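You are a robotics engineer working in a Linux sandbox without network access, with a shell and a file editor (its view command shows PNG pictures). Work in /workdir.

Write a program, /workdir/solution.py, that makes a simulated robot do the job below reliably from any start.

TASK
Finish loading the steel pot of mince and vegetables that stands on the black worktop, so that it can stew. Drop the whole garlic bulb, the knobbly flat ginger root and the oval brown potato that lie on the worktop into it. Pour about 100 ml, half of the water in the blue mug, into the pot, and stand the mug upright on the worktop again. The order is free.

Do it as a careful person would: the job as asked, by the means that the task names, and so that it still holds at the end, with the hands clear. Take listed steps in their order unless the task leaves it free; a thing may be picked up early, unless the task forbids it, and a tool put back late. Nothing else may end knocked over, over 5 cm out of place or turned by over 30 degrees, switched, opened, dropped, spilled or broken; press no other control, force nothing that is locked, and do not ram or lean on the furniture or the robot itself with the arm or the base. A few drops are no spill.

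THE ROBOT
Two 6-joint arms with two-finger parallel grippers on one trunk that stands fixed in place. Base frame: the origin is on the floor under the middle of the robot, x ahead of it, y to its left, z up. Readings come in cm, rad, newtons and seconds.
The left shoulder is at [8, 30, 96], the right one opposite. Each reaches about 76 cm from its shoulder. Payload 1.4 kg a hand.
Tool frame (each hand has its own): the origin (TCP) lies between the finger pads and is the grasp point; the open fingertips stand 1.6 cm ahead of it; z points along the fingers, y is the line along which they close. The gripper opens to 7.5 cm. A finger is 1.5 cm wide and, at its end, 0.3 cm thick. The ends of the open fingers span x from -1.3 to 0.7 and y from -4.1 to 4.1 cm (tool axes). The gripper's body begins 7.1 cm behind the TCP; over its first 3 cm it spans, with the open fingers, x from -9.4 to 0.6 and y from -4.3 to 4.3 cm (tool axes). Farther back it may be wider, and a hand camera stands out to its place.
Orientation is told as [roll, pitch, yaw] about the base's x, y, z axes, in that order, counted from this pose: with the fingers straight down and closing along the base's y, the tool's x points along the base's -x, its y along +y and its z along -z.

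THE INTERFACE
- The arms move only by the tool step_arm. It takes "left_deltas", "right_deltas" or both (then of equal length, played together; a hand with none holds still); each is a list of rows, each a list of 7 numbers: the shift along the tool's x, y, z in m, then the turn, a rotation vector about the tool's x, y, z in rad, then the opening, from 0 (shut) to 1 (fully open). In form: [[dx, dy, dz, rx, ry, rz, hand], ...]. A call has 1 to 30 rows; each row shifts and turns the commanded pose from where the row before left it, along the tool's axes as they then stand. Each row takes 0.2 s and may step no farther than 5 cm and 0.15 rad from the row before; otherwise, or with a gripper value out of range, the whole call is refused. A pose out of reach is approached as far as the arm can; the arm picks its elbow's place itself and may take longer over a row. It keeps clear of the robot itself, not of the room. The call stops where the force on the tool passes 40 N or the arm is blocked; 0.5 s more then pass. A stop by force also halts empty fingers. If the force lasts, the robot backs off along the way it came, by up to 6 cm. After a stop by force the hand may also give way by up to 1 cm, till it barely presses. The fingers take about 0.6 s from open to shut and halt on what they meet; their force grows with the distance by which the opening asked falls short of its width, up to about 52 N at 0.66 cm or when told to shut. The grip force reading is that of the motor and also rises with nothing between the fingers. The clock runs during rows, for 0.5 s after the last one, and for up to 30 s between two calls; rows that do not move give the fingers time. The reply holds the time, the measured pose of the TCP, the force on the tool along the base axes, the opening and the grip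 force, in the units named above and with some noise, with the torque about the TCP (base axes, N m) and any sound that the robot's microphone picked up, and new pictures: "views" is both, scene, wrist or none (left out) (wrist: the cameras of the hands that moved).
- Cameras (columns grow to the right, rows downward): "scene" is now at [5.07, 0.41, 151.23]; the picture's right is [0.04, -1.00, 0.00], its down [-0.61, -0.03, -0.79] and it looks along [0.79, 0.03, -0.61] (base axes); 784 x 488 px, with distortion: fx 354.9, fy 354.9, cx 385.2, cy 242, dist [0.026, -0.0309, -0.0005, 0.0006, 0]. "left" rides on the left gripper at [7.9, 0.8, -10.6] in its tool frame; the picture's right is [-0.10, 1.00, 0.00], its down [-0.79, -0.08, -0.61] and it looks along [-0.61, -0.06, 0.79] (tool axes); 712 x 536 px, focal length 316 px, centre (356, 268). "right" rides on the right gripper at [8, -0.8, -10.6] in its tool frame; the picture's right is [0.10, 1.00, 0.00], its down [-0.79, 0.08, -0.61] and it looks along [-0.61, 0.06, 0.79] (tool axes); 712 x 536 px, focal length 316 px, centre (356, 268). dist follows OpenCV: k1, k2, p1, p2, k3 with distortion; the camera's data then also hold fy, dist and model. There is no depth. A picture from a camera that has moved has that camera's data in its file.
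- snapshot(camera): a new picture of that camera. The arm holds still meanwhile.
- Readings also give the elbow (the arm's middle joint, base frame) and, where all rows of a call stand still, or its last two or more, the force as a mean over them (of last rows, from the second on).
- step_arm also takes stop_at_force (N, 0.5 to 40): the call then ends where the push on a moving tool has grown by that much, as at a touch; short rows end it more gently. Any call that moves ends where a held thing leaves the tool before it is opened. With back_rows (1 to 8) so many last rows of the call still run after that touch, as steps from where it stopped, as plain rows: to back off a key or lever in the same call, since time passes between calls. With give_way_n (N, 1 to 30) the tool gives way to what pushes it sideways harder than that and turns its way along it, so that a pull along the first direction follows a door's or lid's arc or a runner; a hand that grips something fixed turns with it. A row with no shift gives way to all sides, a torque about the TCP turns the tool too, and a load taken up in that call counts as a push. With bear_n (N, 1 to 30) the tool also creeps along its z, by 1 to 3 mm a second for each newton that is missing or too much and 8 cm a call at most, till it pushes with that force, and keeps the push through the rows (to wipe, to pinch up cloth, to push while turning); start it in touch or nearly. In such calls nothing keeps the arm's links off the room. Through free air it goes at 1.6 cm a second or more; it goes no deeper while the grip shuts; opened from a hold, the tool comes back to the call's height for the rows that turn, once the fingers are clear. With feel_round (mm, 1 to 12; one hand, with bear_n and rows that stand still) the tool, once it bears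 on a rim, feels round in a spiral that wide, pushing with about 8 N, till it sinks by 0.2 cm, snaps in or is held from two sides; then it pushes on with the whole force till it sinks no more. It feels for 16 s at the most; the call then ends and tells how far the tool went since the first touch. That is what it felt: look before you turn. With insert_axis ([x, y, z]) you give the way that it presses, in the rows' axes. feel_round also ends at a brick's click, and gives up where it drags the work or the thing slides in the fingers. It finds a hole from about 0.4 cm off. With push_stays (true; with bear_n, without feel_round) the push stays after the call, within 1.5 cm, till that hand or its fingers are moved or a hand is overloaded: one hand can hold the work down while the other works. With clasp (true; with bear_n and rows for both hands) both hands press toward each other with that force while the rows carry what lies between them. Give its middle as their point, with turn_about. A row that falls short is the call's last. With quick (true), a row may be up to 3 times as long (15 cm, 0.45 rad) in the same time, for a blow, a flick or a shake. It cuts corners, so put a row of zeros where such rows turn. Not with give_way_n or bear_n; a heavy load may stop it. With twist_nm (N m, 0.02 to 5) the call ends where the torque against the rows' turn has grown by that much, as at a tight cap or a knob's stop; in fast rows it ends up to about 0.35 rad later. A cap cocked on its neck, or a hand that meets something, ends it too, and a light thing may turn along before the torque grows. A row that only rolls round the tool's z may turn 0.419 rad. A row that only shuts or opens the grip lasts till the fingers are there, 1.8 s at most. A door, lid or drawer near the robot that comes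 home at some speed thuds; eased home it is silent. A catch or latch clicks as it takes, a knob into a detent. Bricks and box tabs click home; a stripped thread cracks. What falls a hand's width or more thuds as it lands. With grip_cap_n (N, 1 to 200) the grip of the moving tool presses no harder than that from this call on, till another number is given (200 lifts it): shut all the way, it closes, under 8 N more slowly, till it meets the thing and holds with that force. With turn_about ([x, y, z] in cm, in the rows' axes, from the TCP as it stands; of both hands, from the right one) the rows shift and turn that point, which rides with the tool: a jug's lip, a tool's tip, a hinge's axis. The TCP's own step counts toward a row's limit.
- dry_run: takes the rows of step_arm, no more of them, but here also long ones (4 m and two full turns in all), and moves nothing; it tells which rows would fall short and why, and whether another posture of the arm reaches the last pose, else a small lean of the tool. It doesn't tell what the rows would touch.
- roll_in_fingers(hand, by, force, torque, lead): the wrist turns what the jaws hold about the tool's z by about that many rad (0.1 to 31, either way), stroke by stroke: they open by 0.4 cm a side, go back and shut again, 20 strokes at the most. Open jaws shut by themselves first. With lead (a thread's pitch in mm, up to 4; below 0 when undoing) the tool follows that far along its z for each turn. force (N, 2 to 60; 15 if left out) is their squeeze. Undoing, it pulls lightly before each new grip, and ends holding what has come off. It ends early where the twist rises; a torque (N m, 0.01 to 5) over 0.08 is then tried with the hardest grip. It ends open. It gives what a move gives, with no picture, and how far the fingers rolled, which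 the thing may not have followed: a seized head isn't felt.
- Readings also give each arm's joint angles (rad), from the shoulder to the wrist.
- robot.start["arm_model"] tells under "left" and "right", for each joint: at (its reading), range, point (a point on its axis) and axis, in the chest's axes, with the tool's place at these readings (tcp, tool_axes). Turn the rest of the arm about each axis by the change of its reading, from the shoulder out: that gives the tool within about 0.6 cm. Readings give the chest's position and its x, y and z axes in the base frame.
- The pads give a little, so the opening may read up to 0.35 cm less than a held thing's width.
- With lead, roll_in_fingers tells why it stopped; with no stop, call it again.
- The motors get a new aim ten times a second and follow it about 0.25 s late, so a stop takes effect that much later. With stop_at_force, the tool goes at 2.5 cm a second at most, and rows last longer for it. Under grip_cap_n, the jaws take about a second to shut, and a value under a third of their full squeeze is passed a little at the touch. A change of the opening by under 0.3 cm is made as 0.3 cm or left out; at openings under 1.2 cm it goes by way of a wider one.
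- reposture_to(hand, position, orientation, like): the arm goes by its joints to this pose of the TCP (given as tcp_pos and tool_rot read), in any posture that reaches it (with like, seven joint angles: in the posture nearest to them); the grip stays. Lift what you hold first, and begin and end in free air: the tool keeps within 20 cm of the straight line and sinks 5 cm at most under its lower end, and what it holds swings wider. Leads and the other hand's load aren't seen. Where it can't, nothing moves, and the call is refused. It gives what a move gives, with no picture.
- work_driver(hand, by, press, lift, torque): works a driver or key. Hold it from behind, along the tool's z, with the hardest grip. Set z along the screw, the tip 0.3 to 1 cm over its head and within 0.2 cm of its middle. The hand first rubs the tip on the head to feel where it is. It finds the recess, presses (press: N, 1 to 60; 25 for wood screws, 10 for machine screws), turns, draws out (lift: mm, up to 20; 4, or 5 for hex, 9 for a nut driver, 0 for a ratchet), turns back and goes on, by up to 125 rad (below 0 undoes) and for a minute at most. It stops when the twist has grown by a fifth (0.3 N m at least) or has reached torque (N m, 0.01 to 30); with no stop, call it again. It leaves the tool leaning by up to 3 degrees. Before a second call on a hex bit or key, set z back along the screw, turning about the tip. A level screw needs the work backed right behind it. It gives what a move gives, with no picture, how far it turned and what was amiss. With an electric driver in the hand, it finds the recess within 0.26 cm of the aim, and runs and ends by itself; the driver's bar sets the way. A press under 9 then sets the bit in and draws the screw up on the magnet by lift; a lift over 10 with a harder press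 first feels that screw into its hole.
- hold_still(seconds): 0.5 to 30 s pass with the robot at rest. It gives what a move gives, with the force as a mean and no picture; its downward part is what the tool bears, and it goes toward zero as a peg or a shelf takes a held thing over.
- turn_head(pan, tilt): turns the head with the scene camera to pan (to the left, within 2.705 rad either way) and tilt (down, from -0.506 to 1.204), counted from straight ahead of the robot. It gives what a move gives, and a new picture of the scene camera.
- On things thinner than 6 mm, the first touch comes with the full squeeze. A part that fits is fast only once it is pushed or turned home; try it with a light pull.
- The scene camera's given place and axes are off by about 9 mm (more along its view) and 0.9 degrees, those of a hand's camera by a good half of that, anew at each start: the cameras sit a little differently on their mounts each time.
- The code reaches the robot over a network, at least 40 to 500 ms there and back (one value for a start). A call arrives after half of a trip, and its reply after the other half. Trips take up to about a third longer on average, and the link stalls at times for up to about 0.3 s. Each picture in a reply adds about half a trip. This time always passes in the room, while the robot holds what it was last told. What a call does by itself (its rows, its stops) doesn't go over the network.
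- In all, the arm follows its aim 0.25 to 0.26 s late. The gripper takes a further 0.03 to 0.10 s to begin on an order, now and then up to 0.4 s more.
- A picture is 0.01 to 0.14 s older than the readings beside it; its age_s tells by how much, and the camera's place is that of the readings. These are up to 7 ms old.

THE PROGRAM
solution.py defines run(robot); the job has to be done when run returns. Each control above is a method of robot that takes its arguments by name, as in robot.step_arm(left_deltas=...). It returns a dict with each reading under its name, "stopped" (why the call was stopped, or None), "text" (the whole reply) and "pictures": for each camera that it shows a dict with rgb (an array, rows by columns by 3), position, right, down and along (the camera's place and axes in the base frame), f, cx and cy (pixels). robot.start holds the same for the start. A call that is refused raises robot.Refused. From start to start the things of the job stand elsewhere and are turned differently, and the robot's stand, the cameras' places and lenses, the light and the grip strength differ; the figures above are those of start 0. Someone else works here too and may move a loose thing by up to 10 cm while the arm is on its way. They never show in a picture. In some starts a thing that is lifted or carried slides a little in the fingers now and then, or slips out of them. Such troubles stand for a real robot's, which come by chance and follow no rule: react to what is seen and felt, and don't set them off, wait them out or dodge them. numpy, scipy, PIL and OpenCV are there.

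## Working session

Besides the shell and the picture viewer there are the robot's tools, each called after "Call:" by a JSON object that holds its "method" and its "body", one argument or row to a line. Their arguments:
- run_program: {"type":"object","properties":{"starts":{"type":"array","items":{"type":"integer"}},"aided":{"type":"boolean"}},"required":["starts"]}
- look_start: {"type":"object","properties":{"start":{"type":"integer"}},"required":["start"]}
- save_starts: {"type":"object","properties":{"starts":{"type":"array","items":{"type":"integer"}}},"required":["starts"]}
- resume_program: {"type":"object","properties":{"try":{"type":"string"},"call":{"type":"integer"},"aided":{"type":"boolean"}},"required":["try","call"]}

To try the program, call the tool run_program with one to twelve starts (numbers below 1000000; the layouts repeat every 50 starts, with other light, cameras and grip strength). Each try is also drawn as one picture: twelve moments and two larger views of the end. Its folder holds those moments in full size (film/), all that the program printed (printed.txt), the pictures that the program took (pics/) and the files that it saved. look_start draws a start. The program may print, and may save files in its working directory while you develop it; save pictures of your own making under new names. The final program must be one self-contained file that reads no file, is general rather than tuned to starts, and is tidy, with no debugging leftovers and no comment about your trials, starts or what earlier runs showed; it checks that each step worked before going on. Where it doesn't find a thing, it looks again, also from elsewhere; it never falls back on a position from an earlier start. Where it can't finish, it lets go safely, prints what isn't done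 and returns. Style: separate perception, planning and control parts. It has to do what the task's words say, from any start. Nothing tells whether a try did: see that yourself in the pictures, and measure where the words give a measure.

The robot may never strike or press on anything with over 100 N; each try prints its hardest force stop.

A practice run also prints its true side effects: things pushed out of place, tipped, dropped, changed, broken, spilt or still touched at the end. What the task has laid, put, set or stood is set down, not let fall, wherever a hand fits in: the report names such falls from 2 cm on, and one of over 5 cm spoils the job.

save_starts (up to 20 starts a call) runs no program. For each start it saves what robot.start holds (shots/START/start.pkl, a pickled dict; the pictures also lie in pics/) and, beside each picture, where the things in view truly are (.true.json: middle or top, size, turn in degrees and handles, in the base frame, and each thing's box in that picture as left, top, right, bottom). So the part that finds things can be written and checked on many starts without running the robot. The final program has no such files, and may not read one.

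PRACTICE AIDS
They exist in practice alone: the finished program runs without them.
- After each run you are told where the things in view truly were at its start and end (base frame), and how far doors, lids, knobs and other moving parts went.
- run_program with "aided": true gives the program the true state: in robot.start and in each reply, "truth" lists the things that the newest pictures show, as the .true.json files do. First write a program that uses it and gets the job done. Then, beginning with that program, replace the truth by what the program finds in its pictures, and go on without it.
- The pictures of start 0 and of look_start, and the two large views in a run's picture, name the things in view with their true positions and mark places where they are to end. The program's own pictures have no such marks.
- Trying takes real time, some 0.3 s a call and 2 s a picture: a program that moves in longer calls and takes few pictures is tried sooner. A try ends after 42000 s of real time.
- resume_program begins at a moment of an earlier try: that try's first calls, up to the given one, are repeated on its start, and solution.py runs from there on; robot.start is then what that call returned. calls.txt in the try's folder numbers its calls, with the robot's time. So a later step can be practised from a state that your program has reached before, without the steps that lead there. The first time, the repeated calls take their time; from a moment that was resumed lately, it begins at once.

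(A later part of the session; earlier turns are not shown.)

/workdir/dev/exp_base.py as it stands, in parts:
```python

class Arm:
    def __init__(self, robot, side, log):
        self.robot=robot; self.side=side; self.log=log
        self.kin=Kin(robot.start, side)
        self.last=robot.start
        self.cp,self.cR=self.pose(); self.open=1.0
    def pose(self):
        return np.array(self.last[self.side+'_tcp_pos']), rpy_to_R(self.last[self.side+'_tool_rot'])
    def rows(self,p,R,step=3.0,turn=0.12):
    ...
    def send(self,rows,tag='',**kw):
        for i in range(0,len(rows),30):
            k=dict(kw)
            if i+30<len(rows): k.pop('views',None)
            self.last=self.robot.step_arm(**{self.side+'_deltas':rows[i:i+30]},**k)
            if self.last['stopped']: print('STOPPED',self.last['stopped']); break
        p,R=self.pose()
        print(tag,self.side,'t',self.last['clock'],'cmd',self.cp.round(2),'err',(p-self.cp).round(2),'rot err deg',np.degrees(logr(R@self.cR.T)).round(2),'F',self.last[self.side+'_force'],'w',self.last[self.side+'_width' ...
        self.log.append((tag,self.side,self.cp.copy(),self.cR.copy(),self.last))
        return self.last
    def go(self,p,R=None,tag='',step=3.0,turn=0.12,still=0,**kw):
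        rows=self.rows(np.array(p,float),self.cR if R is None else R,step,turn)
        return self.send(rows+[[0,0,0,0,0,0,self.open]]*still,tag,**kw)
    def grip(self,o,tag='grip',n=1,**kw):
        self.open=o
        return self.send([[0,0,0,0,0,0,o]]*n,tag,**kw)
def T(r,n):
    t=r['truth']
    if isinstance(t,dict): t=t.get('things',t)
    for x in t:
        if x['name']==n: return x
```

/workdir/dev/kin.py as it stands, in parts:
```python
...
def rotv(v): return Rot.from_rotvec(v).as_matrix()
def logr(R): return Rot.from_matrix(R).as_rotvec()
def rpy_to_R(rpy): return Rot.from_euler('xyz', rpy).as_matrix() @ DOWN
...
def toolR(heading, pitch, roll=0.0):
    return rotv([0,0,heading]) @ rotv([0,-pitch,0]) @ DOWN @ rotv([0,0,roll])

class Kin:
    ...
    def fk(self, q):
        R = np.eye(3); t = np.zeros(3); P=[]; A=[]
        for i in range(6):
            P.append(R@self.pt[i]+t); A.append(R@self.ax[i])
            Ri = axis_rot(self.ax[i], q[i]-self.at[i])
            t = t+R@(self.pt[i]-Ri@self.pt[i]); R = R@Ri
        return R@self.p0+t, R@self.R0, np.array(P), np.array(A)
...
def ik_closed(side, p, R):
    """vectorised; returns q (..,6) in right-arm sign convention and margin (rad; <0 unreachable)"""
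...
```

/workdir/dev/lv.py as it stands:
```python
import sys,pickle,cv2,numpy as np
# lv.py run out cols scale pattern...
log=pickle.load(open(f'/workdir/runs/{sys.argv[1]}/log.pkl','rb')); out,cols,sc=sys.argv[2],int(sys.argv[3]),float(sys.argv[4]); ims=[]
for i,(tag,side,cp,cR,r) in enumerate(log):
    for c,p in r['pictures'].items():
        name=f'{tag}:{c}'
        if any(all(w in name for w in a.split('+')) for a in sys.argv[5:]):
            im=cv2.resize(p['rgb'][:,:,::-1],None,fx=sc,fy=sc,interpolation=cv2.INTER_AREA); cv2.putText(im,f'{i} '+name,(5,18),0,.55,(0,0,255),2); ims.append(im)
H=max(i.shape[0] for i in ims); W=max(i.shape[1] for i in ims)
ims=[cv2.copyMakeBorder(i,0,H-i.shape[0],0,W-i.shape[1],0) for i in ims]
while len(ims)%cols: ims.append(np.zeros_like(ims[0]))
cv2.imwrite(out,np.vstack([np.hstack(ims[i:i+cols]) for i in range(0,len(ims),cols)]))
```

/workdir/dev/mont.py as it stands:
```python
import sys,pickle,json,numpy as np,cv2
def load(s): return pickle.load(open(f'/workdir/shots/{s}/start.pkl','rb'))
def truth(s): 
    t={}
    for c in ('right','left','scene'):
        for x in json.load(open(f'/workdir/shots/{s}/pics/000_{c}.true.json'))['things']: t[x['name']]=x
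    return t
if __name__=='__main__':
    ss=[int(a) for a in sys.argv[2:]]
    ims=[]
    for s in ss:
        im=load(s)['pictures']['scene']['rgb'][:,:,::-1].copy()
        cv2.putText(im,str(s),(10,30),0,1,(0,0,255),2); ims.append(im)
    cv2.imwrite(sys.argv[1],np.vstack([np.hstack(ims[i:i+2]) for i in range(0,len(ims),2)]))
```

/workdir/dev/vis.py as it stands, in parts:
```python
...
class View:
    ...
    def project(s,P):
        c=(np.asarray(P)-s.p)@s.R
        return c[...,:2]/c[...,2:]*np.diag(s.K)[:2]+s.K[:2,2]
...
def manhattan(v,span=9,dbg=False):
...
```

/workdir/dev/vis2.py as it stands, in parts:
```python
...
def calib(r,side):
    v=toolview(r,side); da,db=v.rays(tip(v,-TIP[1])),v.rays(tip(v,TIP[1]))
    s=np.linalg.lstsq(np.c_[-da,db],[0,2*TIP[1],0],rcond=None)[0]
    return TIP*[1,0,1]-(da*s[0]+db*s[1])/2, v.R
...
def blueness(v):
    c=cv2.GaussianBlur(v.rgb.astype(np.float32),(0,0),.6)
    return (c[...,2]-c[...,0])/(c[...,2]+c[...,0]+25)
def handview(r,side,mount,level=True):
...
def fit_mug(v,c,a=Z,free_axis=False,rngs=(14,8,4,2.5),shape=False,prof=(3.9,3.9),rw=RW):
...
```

View /workdir/view/s.png

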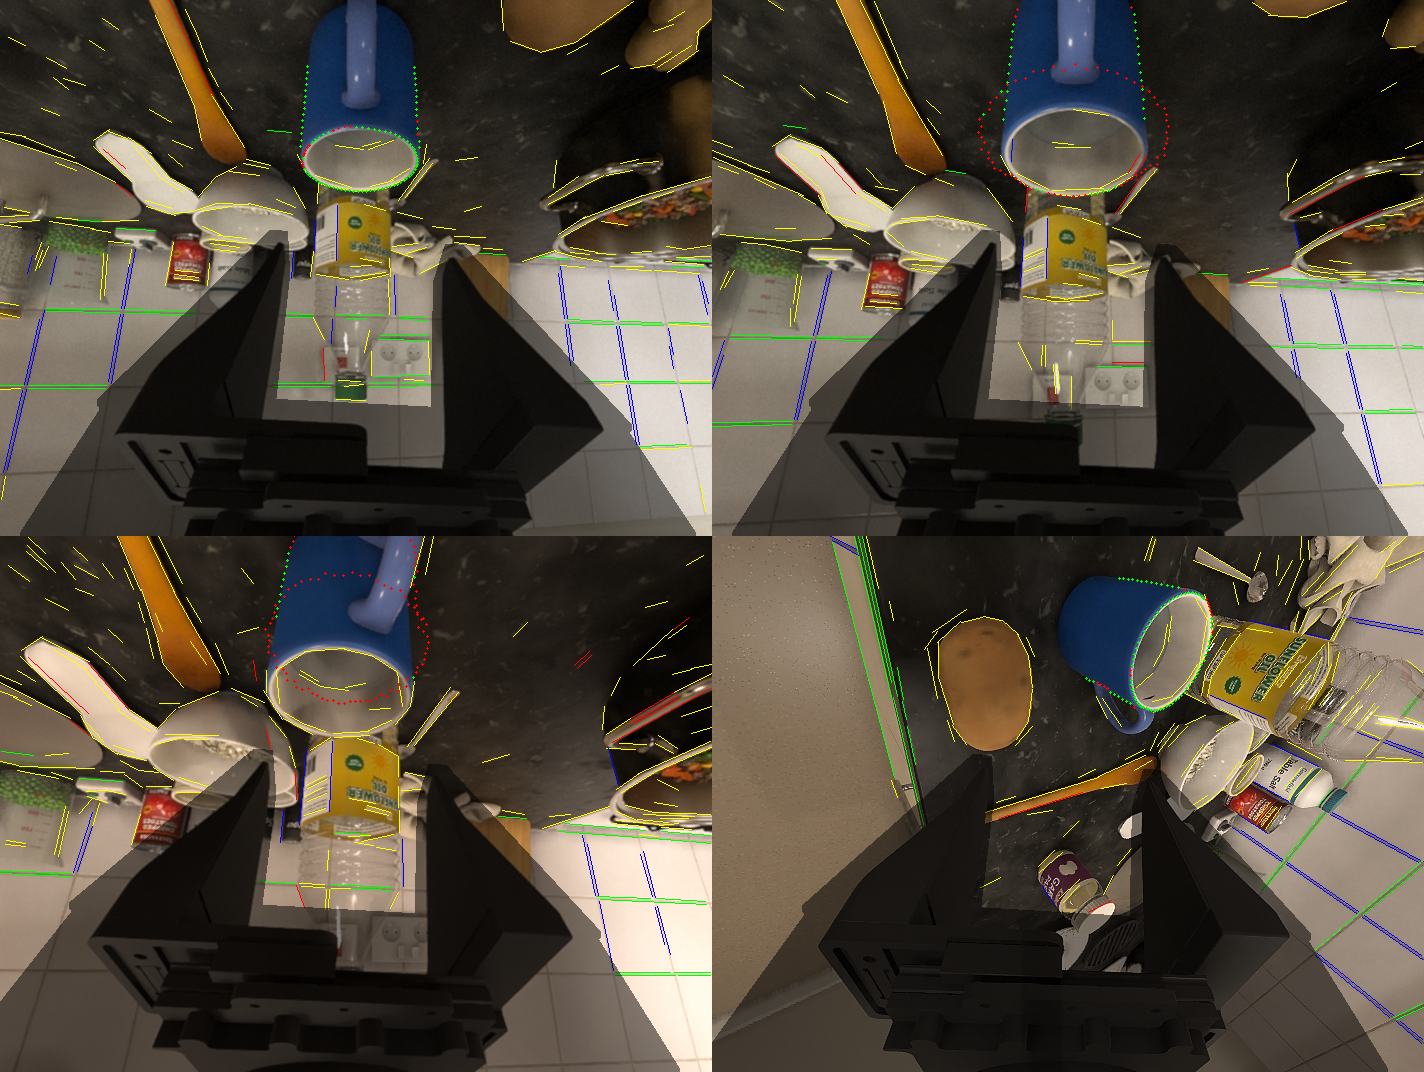

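```bash
cd /workdir; cat >> dev/vis2.py <<'E'
def lookup(v,img,P):
    uv=np.round(v.project(P)).astype(int); h,w=img.shape
    ok=(uv[...,0]>=0)&(uv[...,0]<w)&(uv[...,1]>=0)&(uv[...,1]<h)
    return np.where(ok,img[uv[...,1].clip(0,h-1),uv[...,0].clip(0,w-1)],0)
def coarse_mug(v,c,a=Z,span=3.6):
    B=np.clip((blueness(v)-.2)/.12,-1,1)
    if hasattr(v,'hand'): B[v.hand]=0
    B=cv2.GaussianBlur(B,(0,0),1.5)
    for sp,st,m in ((span,.45,.55),(.5,.125,.3)):
        d=v.p-c; d=d-a*(d@a); D=np.linalg.norm(d); d/=D; s=np.cross(a,d)
        def ring(r,h,t): return c-a*h+r*(np.cos(t)[:,None]*d+np.sin(t)[:,None]*s)
        e=math.acos(min(3.9/D,.9)); near=np.linspace(-e+.3,e-.3,13)
        sides=np.array([-e,e])
        ins=np.vstack([ring(3.9,m,near),ring(3.5,9.3-m,near[2:-2])]+[ring(3.85-m,h,sides) for h in (3,4.5,6,7.5)])
        outs=np.vstack([ring(3.7-m,0,np.linspace(0,6.28,24,endpoint=False)),ring(3.7,9.6+m,near[2:-2])]+[ring(3.85+m,h,sides) for h in (1,2.5,4,5.5,7)])
        g=np.arange(-sp,sp+.01,st); O=np.stack(np.meshgrid(g,g,g),-1).reshape(-1,1,3)
        sc=lookup(v,B,ins+O).sum(1)-lookup(v,B,outs+O).sum(1)-.05*(O[:,0]**2).sum(1)
        c=c+O[sc.argmax(),0]
    return c,sc.max()/(len(ins)+len(outs))
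E
cat > dev/t1.py <<'E'
import sys,time; sys.path.insert(0,'dev')
from vis2 import *; import pickle
from kin import Kin
from mont import load,truth
np.set_printoptions(suppress=True,precision=2,linewidth=200)
ims=[]; obs={}
for s in (2,4,12):
    log=pickle.load(open(f'runs/004_start{s}/log.pkl','rb')); t=truth(s); c=np.array(t['mug']['centre'])+[0,0,4.75]
    mounts={side:calib(r,side) for tag,side,cp,cR,r in log if tag=='wall'}
    for tag,side,cp,cR,r in log:
        if side in r['pictures'] and tag[:5]!='wall_':
            v=handview(r,side,mounts[side]); o=''; err=None
            if tag=='mug' or tag[:3] in('pot','gin') and (v.project(c)>40).all() and (v.project(c)<[670,500]).all():
                c0,q=coarse_mug(v,c)
                cc,a,prof,ok,tg,res=fit_mug(v,c0,rngs=(8,4,2.5),prof=(3.9,3.75)); 
                c2,a2,prof,ok2,_,_=fit_mug(v,cc,free_axis=True,shape=True,rngs=(4,2.5))
                o=f'coarse {c0-c} {q:.2f} mug err {cc-c} prof {prof} ok {ok[:72].sum()},{ok[72:].sum()} axis {np.degrees(a2[:2])} {c2-c}'
                if ok[:72].sum()>40: err=cc
                print(s,tag,np.degrees(logr(v.C)),o)
            obs.setdefault((s,side),[]).append((tag,r[side+'_joint angles'],r[side+'_tcp_pos'],r[side+'_tool_rot'],logr(v.C),v.sd,v.sc,err,c))
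pickle.dump(obs,open('dev/obs.pkl','wb'))
E
python3 dev/t1.py 2>&1 | grep -v -i warn
```

```text
  out=np.vstack([d*(r/D)+sg*s*np.sqrt(1-(r/D)**2) for sg in (-1,1)]); r=np.vstack([r,r]); ax=np.tile(c-a*h[:,None],(2,1))
2 potato_109 [ 2.09  1.62 -2.46] coarse [2.45 0.25 0.12] 0.73 mug err [1.53 0.5  0.63] prof [3.84 4.08] ok 24,13 axis [-1.82  1.66] [2.04 0.32 0.31]
2 potato_103 [ 1.96  0.86 -3.11] coarse [ 3.15  0.12 -0.78] 0.33 mug err [-7.49  5.71  4.27] prof [3.8  3.68] ok 3,1 axis [ 2.66 -0.51] [-7.7   5.71  4.38]
2 potato_100 [ 1.45  1.24 -3.45] coarse [0.52 1.6  1.4 ] 0.26 mug err [-0.98  2.3  -0.8 ] prof [3.68 4.1 ] ok 2,4 axis [-8.25  2.43] [-1.36  2.45 -0.68]
2 mug [ 2.97  0.96 -4.1 ] coarse [2.2  0.   0.25] 0.89 mug err [ 1.55 -0.1   0.8 ] prof [3.89 3.73] ok 61,24 axis [-0.16 -0.02] [ 1.52 -0.11  0.82]
2 mug [ 2.74  0.97 -1.1 ] coarse [ 2.65  0.33 -0.33] 0.73 mug err [1.77 0.19 0.68] prof [3.89 3.78] ok 56,28 axis [-0.2  0.1] [1.8  0.2  0.65]
2 mug [ 2.9   1.05 -0.91] coarse [2.25 0.33 0.08] 0.70 mug err [1.86 0.2  0.71] prof [3.91 3.75] ok 52,23 axis [0.14 0.14] [1.86 0.2  0.7 ]
4 ginger root_109 [-0.75  2.16 -1.38] coarse [1.88 0.38 0.83] 0.89 mug err [1.27 0.72 1.22] prof [3.82 3.77] ok 41,21 axis [-1.47  1.03] [1.2  0.78 1.17]
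4 potato_109 [ 0.78  2.2  -1.34] coarse [ 1.73 -0.12  0.78] 0.68 mug err [ 0.96 -0.2   1.13] prof [3.76 3.78] ok 34,20 axis [-1.78  0.24] [ 0.93 -0.2   1.19]
4 potato_103 [-0.15  2.15 -1.74] coarse [ 1.68 -0.45  0.38] 0.36 mug err [ 1.03 -0.35  0.61] prof [3.69 3.55] ok 7,11 axis [-0.16 -1.01] [-0.52 -0.43  1.2 ]
4 potato_100 [-0.11  2.88 -1.83] coarse [-0.45 -0.57 -0.58] 0.19 mug err [-2.59 -0.74  0.17] prof [4.19 4.8 ] ok 0,13 axis [-29.07   1.95] [-2.38 -1.    0.83]
4 mug [ 1.35  2.43 -0.16] coarse [ 1.75 -0.25  0.83] 0.71 mug err [ 1.22 -0.4   1.35] prof [3.9  3.77] ok 53,25 axis [ 0.32 -0.06] [ 1.26 -0.39  1.31]
4 mug [ 1.14  3.45 -0.92] coarse [ 2.2  -0.32  1.4 ] 0.71 mug err [ 1.72 -0.39  1.95] prof [3.9  3.76] ok 45,27 axis [0.12 0.03] [ 1.76 -0.39  1.91]
12 ginger root_109 [ 1.68  3.44 -2.25] coarse [0.4  2.18 0.25] 0.88 mug err [-0.74  2.73  0.94] prof [3.89 3.81] ok 42,20 axis [-1.13  0.33] [-0.55  2.61  0.81]
12 ginger root_103 [ 1.41  3.18 -2.95] coarse [0.05 2.13 0.2 ] 0.56 mug err [-1.93  3.64  1.25] prof [3.78 3.45] ok 22,7 axis [2.82 0.65] [-4.    5.35  2.17]
12 ginger root_100 [ 1.22  4.07 -3.23] coarse [-0.4   2.25  0.2 ] 0.53 mug err [ 0.57  1.44 -0.31] prof [3.78 3.55] ok 24,4 axis [3.09 0.3 ] [-3.16  4.95  1.35]
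12 potato_109 [ 3.57  1.52 -2.35] coarse [-0.38  1.6   0.38] 0.96 mug err [-1.02  1.74  1.05] prof [3.91 3.73] ok 64,23 axis [-0.23 -0.34] [-1.01  1.73  1.04]
12 potato_103 [ 1.53 -0.21 -2.01] coarse [0.  1.8 0. ] 0.97 mug err [-0.89  2.03  0.97] prof [3.89 3.74] ok 38,12 axis [-1.72  1.07] [-0.87  2.06  0.87]
12 potato_100 [ 2.64  1.38 -3.33] coarse [-0.2   1.68 -0.12] 0.97 mug err [-0.76  1.84  0.48] prof [3.9  3.75] ok 55,26 axis [ 0.04 -0.1 ] [-0.76  1.84  0.48]
12 mug [ 3.28  2.81 -1.96] coarse [0.12 2.05 0.58] 0.72 mug err [-0.48  1.96  1.15] prof [3.89 3.76] ok 66,22 axis [-0.14 -0.32] [-0.44  1.96  1.12]
12 mug [ 3.17  2.98 -2.69] coarse [0.   1.93 0.58] 0.71 mug err [-0.3   1.98  1.13] prof [3.91 3.75] ok 50,21 axis [ 0.04 -0.35] [-0.28  1.96  1.12]
12 mug [ 3.23  3.03 -2.77] coarse [0.33 2.13 0.95] 0.52 mug err [-0.14  2.02  1.37] prof [3.81 4.04] ok 42,7 axis [ 0.49 -0.97] [-0.16  2.03  1.38]
```

```bash
cd /workdir; python3 - <<'E'
import sys,time; sys.path.insert(0,'dev')
from vis2 import *; import pickle
from kin import Kin
from mont import load,truth
np.set_printoptions(suppress=True,precision=2,linewidth=200)
obs=pickle.load(open('dev/obs.pkl','rb'))
for (s,side),O in obs.items():
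    if side=='left': continue
    k=Kin(load(s),side)
    def pred(x,o):
        tag,q,p,rpy,w,sd,sc,err,c=o; q=np.array(q)[k.idx]
        p0,R0=k.fk(q)[:2]; p1,R1=k.fk(q+x[:6])[:2]
        C=R1@rotv(x[6:9])@R0.T
        out=[np.degrees(logr(C)-w)/np.hypot(np.array(sd)*2,.2)]
        if err is not None:
            # object seen at err in a frame pinned at read tcp
            out.append((err+(p1-p0)-c)/.25)
        return out
    def res(x): return np.concatenate([np.concatenate(pred(x,o)) for o in O]+[np.degrees(x[:6])/3,np.degrees(x[6:9])/.4])
    r=least_squares(res,np.zeros(9),loss='soft_l1')
    print(s,side,np.degrees(r.x))
    for o in O:
        pr=pred(r.x,o); print('   ',o[0],int(o[6]),pr[0]*np.hypot(np.array(o[5])*2,.2),pr[1]*.25 if len(pr)>1 else '')
E
```

```text
2 right [-0.61 -3.04  4.77 -0.12 -1.22  2.95 -0.22 -0.88  0.06]
    wall 6816 [-0.35  0.   -0.22] 
    ginger root_109 2514 [ 0.11  0.13 -0.23] 
    ginger root_103 2767 [ 0.05 -0.16  0.  ] 
    ginger root_100 3067 [ 0.01 -0.04  0.04] 
    potato_109 2564 [ 0.04  0.02 -0.04] 
    potato_103 3474 [-0.31  0.57  0.01] 
    potato_100 3421 [-0.03  0.08  0.16] 
    mug 3158 [-0.07  0.08  2.05] [-0.16 -0.12 -0.13]
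    mug 2436 [ 0.06  0.07 -1.16] [0.1  0.13 0.1 ]
    mug 3036 [-0.03 -0.   -1.2 ] [0.24 0.12 0.17]
    pot 3555 [0.36 0.05 0.07] 
4 right [ 0.22 -1.29  3.6   0.72 -0.12  1.89 -0.06 -0.79  0.01]
    wall 5752 [ 0.03  0.36 -0.02] 
    ginger root_109 1635 [ 0.26  0.29 -0.11] [-0.04  0.31 -0.08]
    ginger root_103 1454 [ 0.12 -6.86  0.14] 
    ginger root_100 1777 [-8.77  1.21 -1.68] 
    potato_109 2563 [-0.23  0.24  0.1 ] 
    potato_103 3447 [0.37 0.2  0.25] 
    potato_100 3655 [ 0.17 -0.56  0.26] 
    mug 2112 [-0.25 -0.07 -0.98] [-0.06 -0.17  0.01]
    mug 2282 [-0.15 -1.11 -0.32] [ 0.61 -0.13  0.93]
    pot 2855 [0.42 0.14 0.1 ] 
12 right [-2.85  3.21 -2.76  2.22 -1.74  1.14 -1.09  0.31  0.09]
    wall 7157 [-1.59  0.17 -0.44] 
    ginger root_109 3109 [ 0.3   0.04 -0.  ] [0.3  1.65 0.15]
    ginger root_103 2687 [ 0.64  0.31 -0.12] 
    ginger root_100 2429 [ 0.82 -0.6  -0.14] 
    potato_109 2442 [-0.5  -0.41 -0.29] [-0.51  0.32  0.68]
    potato_103 1476 [ 1.42  1.35 -1.31] 
    potato_100 1021 [ 0.22 -0.21 -0.23] [-0.4   0.38 -0.09]
    mug 2925 [-0.21  0.08 -0.05] [-0.04  0.3  -0.05]
    mug 2404 [-0.05 -0.1   0.45] [-0.09  0.12 -0.37]
    mug 2899 [-0.15 -0.13  0.72] [ 0.04  0.08 -0.27]
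    pot 4645 [-0.4  -0.13  0.07] 
```

```bash
cd /workdir; sed -i 's/^        print(tag,self.side/        P(tag,self.side/; s/^class Arm:/LOGF=open("dbg.txt","w")\ndef P(*a): print(*a,file=LOGF,flush=True)\nclass Arm:/' dev/exp_base.py
cat > dev/e4.py <<'E'

def run(robot):
    log=[]
    try:
        R=Arm(robot,'right',log); L=Arm(robot,'left',log)
        for a,s in ((R,-1),(L,1)):
            a.go([a.cp[0]-2,a.cp[1],101],tag='up')
            r=a.go([27,s*42,111],toolR(s*0.5,0.6),tag='park')
        R.go([38,-33,120],toolR(0,1.3),tag='wall',views='wrist',still=2)
        r=robot.turn_head(pan=-0.2,tilt=0.75); log.append(('head',None,None,None,r))
        R.go([34,-2,122],toolR(1.2,1.4,0.9),tag='side',views='both',still=2)
        R.go([34,-2,122],toolR(1.2,1.4,-0.7),tag='side2',views='both',still=2)
        R.go([38,-25,114],toolR(0.1,.8),tag='back')
        M=T(robot.start,'mug'); mug=np.array(M['centre']); pot=np.array(T(robot.start,'steel pot')['centre'])
        hd=math.atan2(mug[1]+30,mug[0]-6); u=np.array([math.cos(hd),math.sin(hd),0]); n=np.array([-u[1],u[0],0]); Z=np.array([0,0,1.])
        base=mug.copy(); base[2]=0
        R.go(base+Z*107,toolR(hd,.45),tag='look',views='wrist',still=2)
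        g=base+n*3.1; ph=.42; Rg=toolR(hd,ph)
        R.open=0.5
        R.go(g+Z*105,Rg,tag='above',still=2)
        R.go(g+Z*100.4,Rg,tag='in',step=1,still=2)
        r=R.grip(0.0,n=5,views='wrist')
        def st(p,Rt,tag,**k):
            P('ik',ik_closed('right',np.array(p),Rt)[1])
            r=R.go(p,Rt,tag=tag,views='both',step=1.2,turn=.04,still=2,**k); P('   ',T(r,'mug')); return r
        st(g+Z*105,toolR(hd,ph+.05),'lift')
        st(g+Z*117,toolR(hd,ph+.35),'lift2')
        hp=math.atan2(pot[1]+30,pot[0]-6); up=np.array([math.cos(hp),math.sin(hp),0]); npv=np.array([-up[1],up[0],0]); pb=pot*[1,1,0]+npv*2
        st(pb-up*2+Z*119,toolR(hp,ph+.6),'over')
        for k,t in enumerate((.8,.9,.95,1.0,1.05,1.1,1.15,1.2,1.25)):
            st(pb+Z*(120+2*(t-.8)),toolR(hp,ph+t),'pour%d'%k)
            r=robot.hold_still(seconds=2); P('hold',r['right_tcp_pos'],r['right_tool_rot'])
        P(r['text'])
        st(pb-up*2+Z*119,toolR(hp,ph+.55),'back')
        st(g+Z*116,toolR(hd,ph+.3),'back2')
        st(g+Z*104,toolR(hd,ph+.02),'back3')
        st(g+Z*100.2,Rg,'down')
        R.grip(.45,n=4)
        R.go(g+Z*105,Rg,tag='out',step=1)
        R.open=1
        R.go(base+Z*107,toolR(hd,.45),tag='look2',views='both',still=2)
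    finally:
        pickle.dump(log,open('log.pkl','wb'))
E
cat dev/kin.py dev/exp_base.py dev/e4.py > solution.py
```

```text
(no output)
```

Call:
{"method": "run_program", "body": {
  "starts": [13],
  "aided": true
}}

```text
start 13: the program ran to its end; ended at 94 s after 41 calls; force stops 0; side effects: none; picture: runs/005_start13/film.png
truly, at the start (base frame, cm): garlic bulb middle [37.1, 17.0, 94.6], turned -90.0 degrees; steel pot middle [50.1, 5.0, 97.3], turned -90.0 degrees; ginger root middle [39.1, -10.0, 93.4], turned 0.0 degrees; potato middle [37.6, -20.0, 94.6], turned 0.0 degrees; mug middle [49.2, -22.1, 96.7], turned -105.0 degrees; black worktop top [69.0, -56.0, 92.0], turned -90.0 degrees; front right burner knob middle [42.3, 33.0, 82.8], turned to 0.0 degrees (shut 0.0, open 170.0); back right burner knob middle [42.3, 40.5, 82.8], turned to 0.0 degrees (shut 0.0, open 170.0); wooden spoon middle [48.2, -43.0, 92.6], turned 0.0 degrees; jar lid middle [49.0, -60.0, 102.0], turned -90.0 degrees; garlic paste jar middle [49.0, -60.0, 97.1], turned -90.0 degrees; medium burner cap middle [59.2, 43.1, 91.9], turned -90.0 degrees; oven temperature knob middle [42.3, 61.8, 82.8], turned to 0.0 degrees (shut 0.0, open 270.0); pan support middle [71.5, 42.8, 91.8], turned -90.0 degrees
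truly, at the end (base frame, cm): garlic bulb middle [37.1, 17.0, 94.6], turned -90.0 degrees; steel pot middle [50.1, 5.0, 97.3], turned -90.0 degrees; ginger root middle [39.1, -10.0, 93.4], turned 0.0 degrees; potato middle [37.6, -20.0, 94.6], turned 0.0 degrees; mug middle [47.4, -21.6, 96.7], turned -128.0 degrees; sunflower oil bottle middle [64.6, -28.0, 105.6], turned -120.0 degrees; lid middle [64.6, -28.0, 118.7], turned -120.0 degrees; teaspoon middle [66.6, -20.0, 92.7], turned -10.0 degrees; wooden spoon middle [48.2, -43.0, 92.6], turned 0.0 degrees; onion bowl middle [67.6, -40.5, 95.7], turned -90.0 degrees; back right burner knob middle [42.3, 40.5, 82.8], turned to 0.0 degrees (shut 0.0, open 170.0); front right burner knob middle [42.3, 33.0, 82.8], turned to 0.0 degrees (shut 0.0, open 170.0); top drawer middle [57.7, -2.0, 78.9], slid to 0.0 (shut 0.0, open 47.5); medium burner cap middle [59.2, 43.1, 91.9], turned -90.0 degrees; oven temperature knob middle [42.3, 61.8, 82.8], turned to 0.0 degrees (shut 0.0, open 270.0); ginger dish middle [82.6, -38.5, 94.3], turned -90.0 degrees
truly, parts that move: front right burner knob turns from 0 (shut) to 170 (open) degrees: 0 at the start, 0 to 0 on the way, 0 at the end; back right burner knob turns from 0 (shut) to 170 (open) degrees: 0 at the start, 0 to 0 on the way, 0 at the end; oven temperature knob turns from 0 (shut) to 270 (open) degrees: 0 at the start, 0 to 0 on the way, 0 at the end; top drawer slides from 0 (shut) to 475 (open) mm: 0 at the start, 0 to 0 on the way, 0 at the end
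```

```bash
cd /workdir; grep -vE "^(left|right|chest|head|clock|up|park)" runs/005_start13/dbg.txt | sed -E "s/'size'.*'yaw'/yaw/; s/'handles.*//; s/'name': 'mug', //; s/ F \[.*\] w / w /; s/ q \[.*//" | cut -c1-170; python3 dev/lv.py 005_start13 view/s.png 3 0.7 over pour1 pour4 pour8 look2
```

```text
wall right t 8.5 cmd [ 38. -33. 120.] err [-0.06 -0.19 -0.04] rot err deg [ 0.25  0.51 -0.09] w 7.5 0.0
side right t 12.9 cmd [ 34.  -2. 122.] err [ 0.03 -0.12  0.24] rot err deg [-0.16 -0.47 -0.28] w 7.5 0.1
side2 right t 16.7 cmd [ 34.  -2. 122.] err [ 0.01  0.09 -0.12] rot err deg [ 0.03  0.68 -0.04] w 7.5 0.0
back right t 20.2 cmd [ 38. -25. 114.] err [-0.04  0.2  -0.38] rot err deg [ 0.09 -0.11  0.83] w 7.5 0.1
look right t 22.2 cmd [ 49.2 -22.1 107. ] err [-0.19 -0.03  0.06] rot err deg [-0.2  -0.33 -0.4 ] w 7.5 0.1
above right t 23.6 cmd [ 48.64 -19.05 105.  ] err [-0.16 -0.03  0.4 ] rot err deg [ 0.29 -0.41  0.56] w 3.79 0.1
in right t 25.6 cmd [ 48.64 -19.05 100.4 ] err [-0.12  0.    2.52] rot err deg [ 0.93 -3.03  0.52] w 3.79 0.1
grip right t 27.3 cmd [ 48.64 -19.05 100.4 ] err [-0.15  0.39  0.78] rot err deg [ 1.02 -0.63  0.24] w 0.0 38.7
ik 0.3242463170708596
lift right t 29.1 cmd [ 48.64 -19.05 105.  ] err [-0.16  0.18 -0.05] rot err deg [0.33 0.18 0.3 ] w 0.0 38.7
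    {'centre': [49.3, -22.3, 96.7], yaw: -106.0, 'tilt': 0, 'foot_top_z': [92.0, 101.5], 
ik 0.1417708025067931
lift2 right t 32.2 cmd [ 48.64 -19.05 117.  ] err [ 0.03  0.04 -0.13] rot err deg [ 0.15  0.32 -0.08] w 0.0 38.6
    {'centre': [49.3, -22.3, 96.7], yaw: -106.0, 'tilt': 0, 'foot_top_z': [92.0, 101.5], 
ik -0.04771961342600264
over right t 37.0 cmd [ 47.29   5.32 119.  ] err [-0.06 -1.19  0.1 ] rot err deg [ 0.39  0.08 -1.64] w 0.0 38.7
    {'centre': [49.3, -22.3, 96.7], yaw: -106.0, 'tilt': 0, 'foot_top_z': [92.0, 101.5], 
ik 0.23109708294852
pour0 right t 39.3 cmd [ 48.86   6.57 120.  ] err [ 0.12 -1.02 -1.01] rot err deg [-0.46  1.31 -1.33] w 0.0 39.1
    {'centre': [49.3, -22.3, 96.7], yaw: -106.0, 'tilt': 0, 'foot_top_z': [92.0, 101.5], 
hold [48.97, 5.55, 118.99] [0.021, -1.197, 0.628]
ik 0.45256700185426907
pour1 right t 43.5 cmd [ 48.86   6.57 120.2 ] err [ 0.14 -1.09 -0.91] rot err deg [-0.71  1.54 -1.41] w 0.0 38.7
    {'centre': [49.3, -22.3, 96.7], yaw: -106.0, 'tilt': 0, 'foot_top_z': [92.0, 101.5], 
hold [49.0, 5.48, 119.3] [0.024, -1.291, 0.625]
ik 0.5603195226222588
pour2 right t 47.5 cmd [ 48.86   6.57 120.3 ] err [ 0.19 -1.03 -0.87] rot err deg [-0.67  1.36 -1.17] w 0.0 37.9
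    {'centre': [49.3, -22.3, 96.7], yaw: -106.0, 'tilt': 0, 'foot_top_z': [92.0, 101.5], 
hold [49.04, 5.54, 119.42] [0.023, -1.344, 0.627]
ik 0.6655117117766359
pour3 right t 51.5 cmd [ 48.86   6.57 120.4 ] err [ 0.24 -0.96 -0.81] rot err deg [-0.74  1.38 -1.16] w 0.0 38.3
    {'centre': [49.3, -22.3, 96.7], yaw: -106.0, 'tilt': 0, 'foot_top_z': [92.0, 101.5], 
hold [49.09, 5.61, 119.58] [0.025, -1.393, 0.627]
ik 0.7676822100296548
pour4 right t 55.6 cmd [ 48.86   6.57 120.5 ] err [ 0.21 -1.01 -0.82] rot err deg [-0.7   1.26 -1.15] w 0.0 38.6
    {'centre': [49.3, -22.3, 96.7], yaw: -106.0, 'tilt': 0, 'foot_top_z': [92.0, 101.5], 
hold [49.06, 5.56, 119.68] [0.031, -1.445, 0.62]
ik 0.8663443479098902
pour5 right t 59.6 cmd [ 48.86   6.57 120.6 ] err [ 0.17 -1.05 -0.8 ] rot err deg [-0.55  1.29 -1.15] w 0.0 38.4
    {'centre': [49.3, -22.3, 96.7], yaw: -106.0, 'tilt': 0, 'foot_top_z': [92.0, 101.5], 
hold [49.03, 5.52, 119.8] [0.084, -1.496, 0.567]
ik 0.9609875827976182
pour6 right t 63.6 cmd [ 48.86   6.57 120.7 ] err [ 0.26 -0.96 -0.81] rot err deg [-0.56  1.57 -1.14] w 0.0 39.0
    None
hold [49.12, 5.61, 119.89] [0.306, -1.541, 0.346]
ik 1.0510800234255364
pour7 right t 67.6 cmd [ 48.86   6.57 120.8 ] err [ 0.26 -0.99 -0.86] rot err deg [-0.68  1.45 -1.13] w 0.0 38.8
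    None
hold [49.11, 5.57, 119.94] [2.866, -1.548, -2.215]
ik 1.1360722724343304
pour8 right t 71.7 cmd [ 48.86   6.57 120.9 ] err [ 0.25 -1.01 -0.82] rot err deg [-0.68  1.41 -1.24] w 0.0 38.4
    None
hold [49.1, 5.56, 120.07] [3.065, -1.498, -2.414]
ik -0.16991496771853107
back right t 78.9 cmd [ 47.29   5.32 119.  ] err [ 0.01 -1.17  0.28] rot err deg [ 2.07 -2.67 -1.31] w 0.0 38.7
    {'centre': [49.3, -22.3, 96.7], yaw: -106.0, 'tilt': 0, 'foot_top_z': [92.0, 101.5], 
ik 0.11081451146610774
back2 right t 84.1 cmd [ 48.64 -19.05 116.  ] err [-0.35 -0.97 -1.02] rot err deg [ 1.6  -1.95 -1.18] w 0.0 39.2
    {'centre': [49.3, -22.3, 96.7], yaw: -106.0, 'tilt': 0, 'foot_top_z': [92.0, 101.5], 
ik 0.3174878487601551
back3 right t 87.2 cmd [ 48.64 -19.05 104.  ] err [-0.21 -0.78 -0.47] rot err deg [ 1.79 -2.61 -1.1 ] w 0.0 38.7
    {'centre': [49.3, -22.3, 96.7], yaw: -106.0, 'tilt': 0, 'foot_top_z': [92.0, 101.5], 
ik 0.45835667537448943
down right t 89.0 cmd [ 48.64 -19.05 100.2 ] err [-0.   -0.54 -0.57] rot err deg [ 1.88 -2.47 -1.08] w 0.0 39.1
    {'centre': [49.3, -22.3, 96.7], yaw: -106.0, 'tilt': 0, 'foot_top_z': [92.0, 101.5], 
grip right t 90.7 cmd [ 48.64 -19.05 100.2 ] err [ 0.19 -0.76 -0.54] rot err deg [ 1.57 -2.82 -1.25] w 3.4 0.2
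out right t 92.3 cmd [ 48.64 -19.05 105.  ] err [-0.28 -0.9  -0.79] rot err deg [ 1.69 -2.27 -1.27] w 3.4 0.0
look2 right t 93.6 cmd [ 49.2 -22.1 107. ] err [-0.19 -0.76 -1.18] rot err deg [ 1.37 -1.69 -1.63] w 7.5 0.0
```

View /workdir/view/s.png

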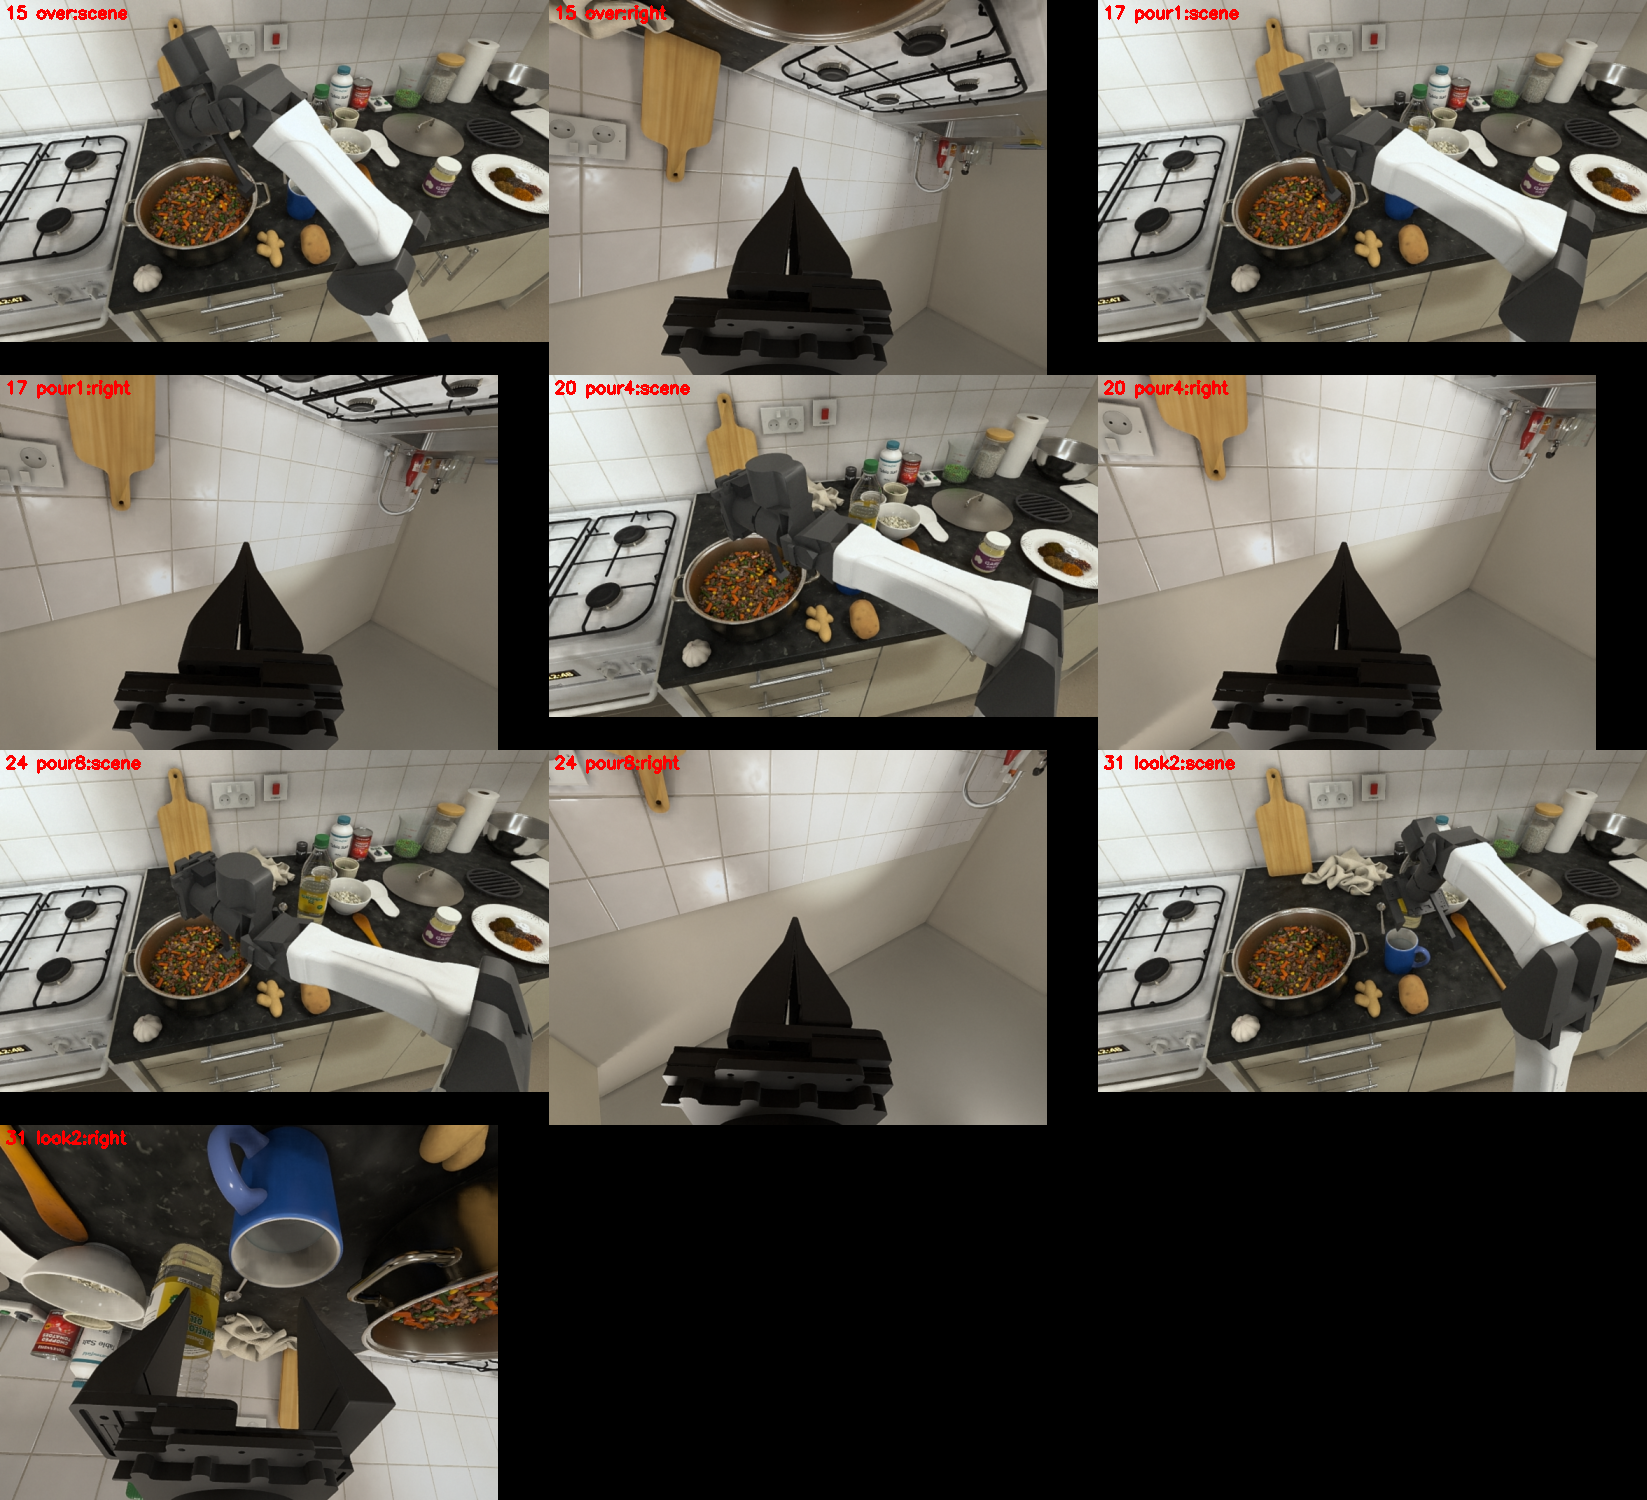

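```bash
cd /workdir; python3 - <<'E'
import sys,time; sys.path.insert(0,'dev')
from vis2 import *; import pickle
log=pickle.load(open('runs/005_start13/log.pkl','rb')); ims=[]
mount=[calib(r,side) for tag,side,cp,cR,r in log if tag=='wall'][0]
for tag,side,cp,cR,r in log:
    if tag[:4]=='side':
        v=View(r['pictures']['scene']); v.R=manhattan(v)[0]@v.R
        h=handview(r,'right',mount); print(np.degrees(logr(h.C)))
        p=np.array(r['right_tcp_pos']); R=h.C@rpy_to_R(r['right_tool_rot'])
        c=v.project(p-8*R[:,2]); x0,y0=int(c[0])-140,int(c[1])-130; S=3
        im=cv2.resize(v.rgb[y0:y0+260,x0:x0+280,::-1],None,fx=S,fy=S,interpolation=cv2.INTER_CUBIC); im=(255*(im/255.)**.55).astype(np.uint8)
        def dr(P,col):
            uv=((v.project(p+np.array(P,float)@R.T)-[x0,y0]+.5)*S).astype(np.int32)
            for i in range(len(uv)): cv2.line(im,tuple(uv[i]),tuple(uv[(i+1)%len(uv)]),col,1)
        for s,col in ((1,(0,0,255)),(-1,(0,255,0))):
            dr([(.7,s*3.75,1.6),(-1.3,s*3.75,1.6),(-8.5,s*3.9,-6),(.6,s*3.9,-6)],col)
            dr([(.6,s*4.3,-7.1),(-9.4,s*4.3,-7.1),(-9.4,s*4.3,-10.1),(.6,s*4.3,-10.1)],col)
        dr([(8,-.8,-10.6),(9,-.8,-11.9)],(255,0,0)); dr([(-4.4,0,-10),(-4.4,0,-16.7)],(255,0,0))
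        ims.append(im)
cv2.imwrite('view/s.png',np.hstack(ims))
E
```

```text
[-0.80873409 -1.35914686 -1.22581576]
[-0.57027446 -1.20932467 -1.83955746]
```

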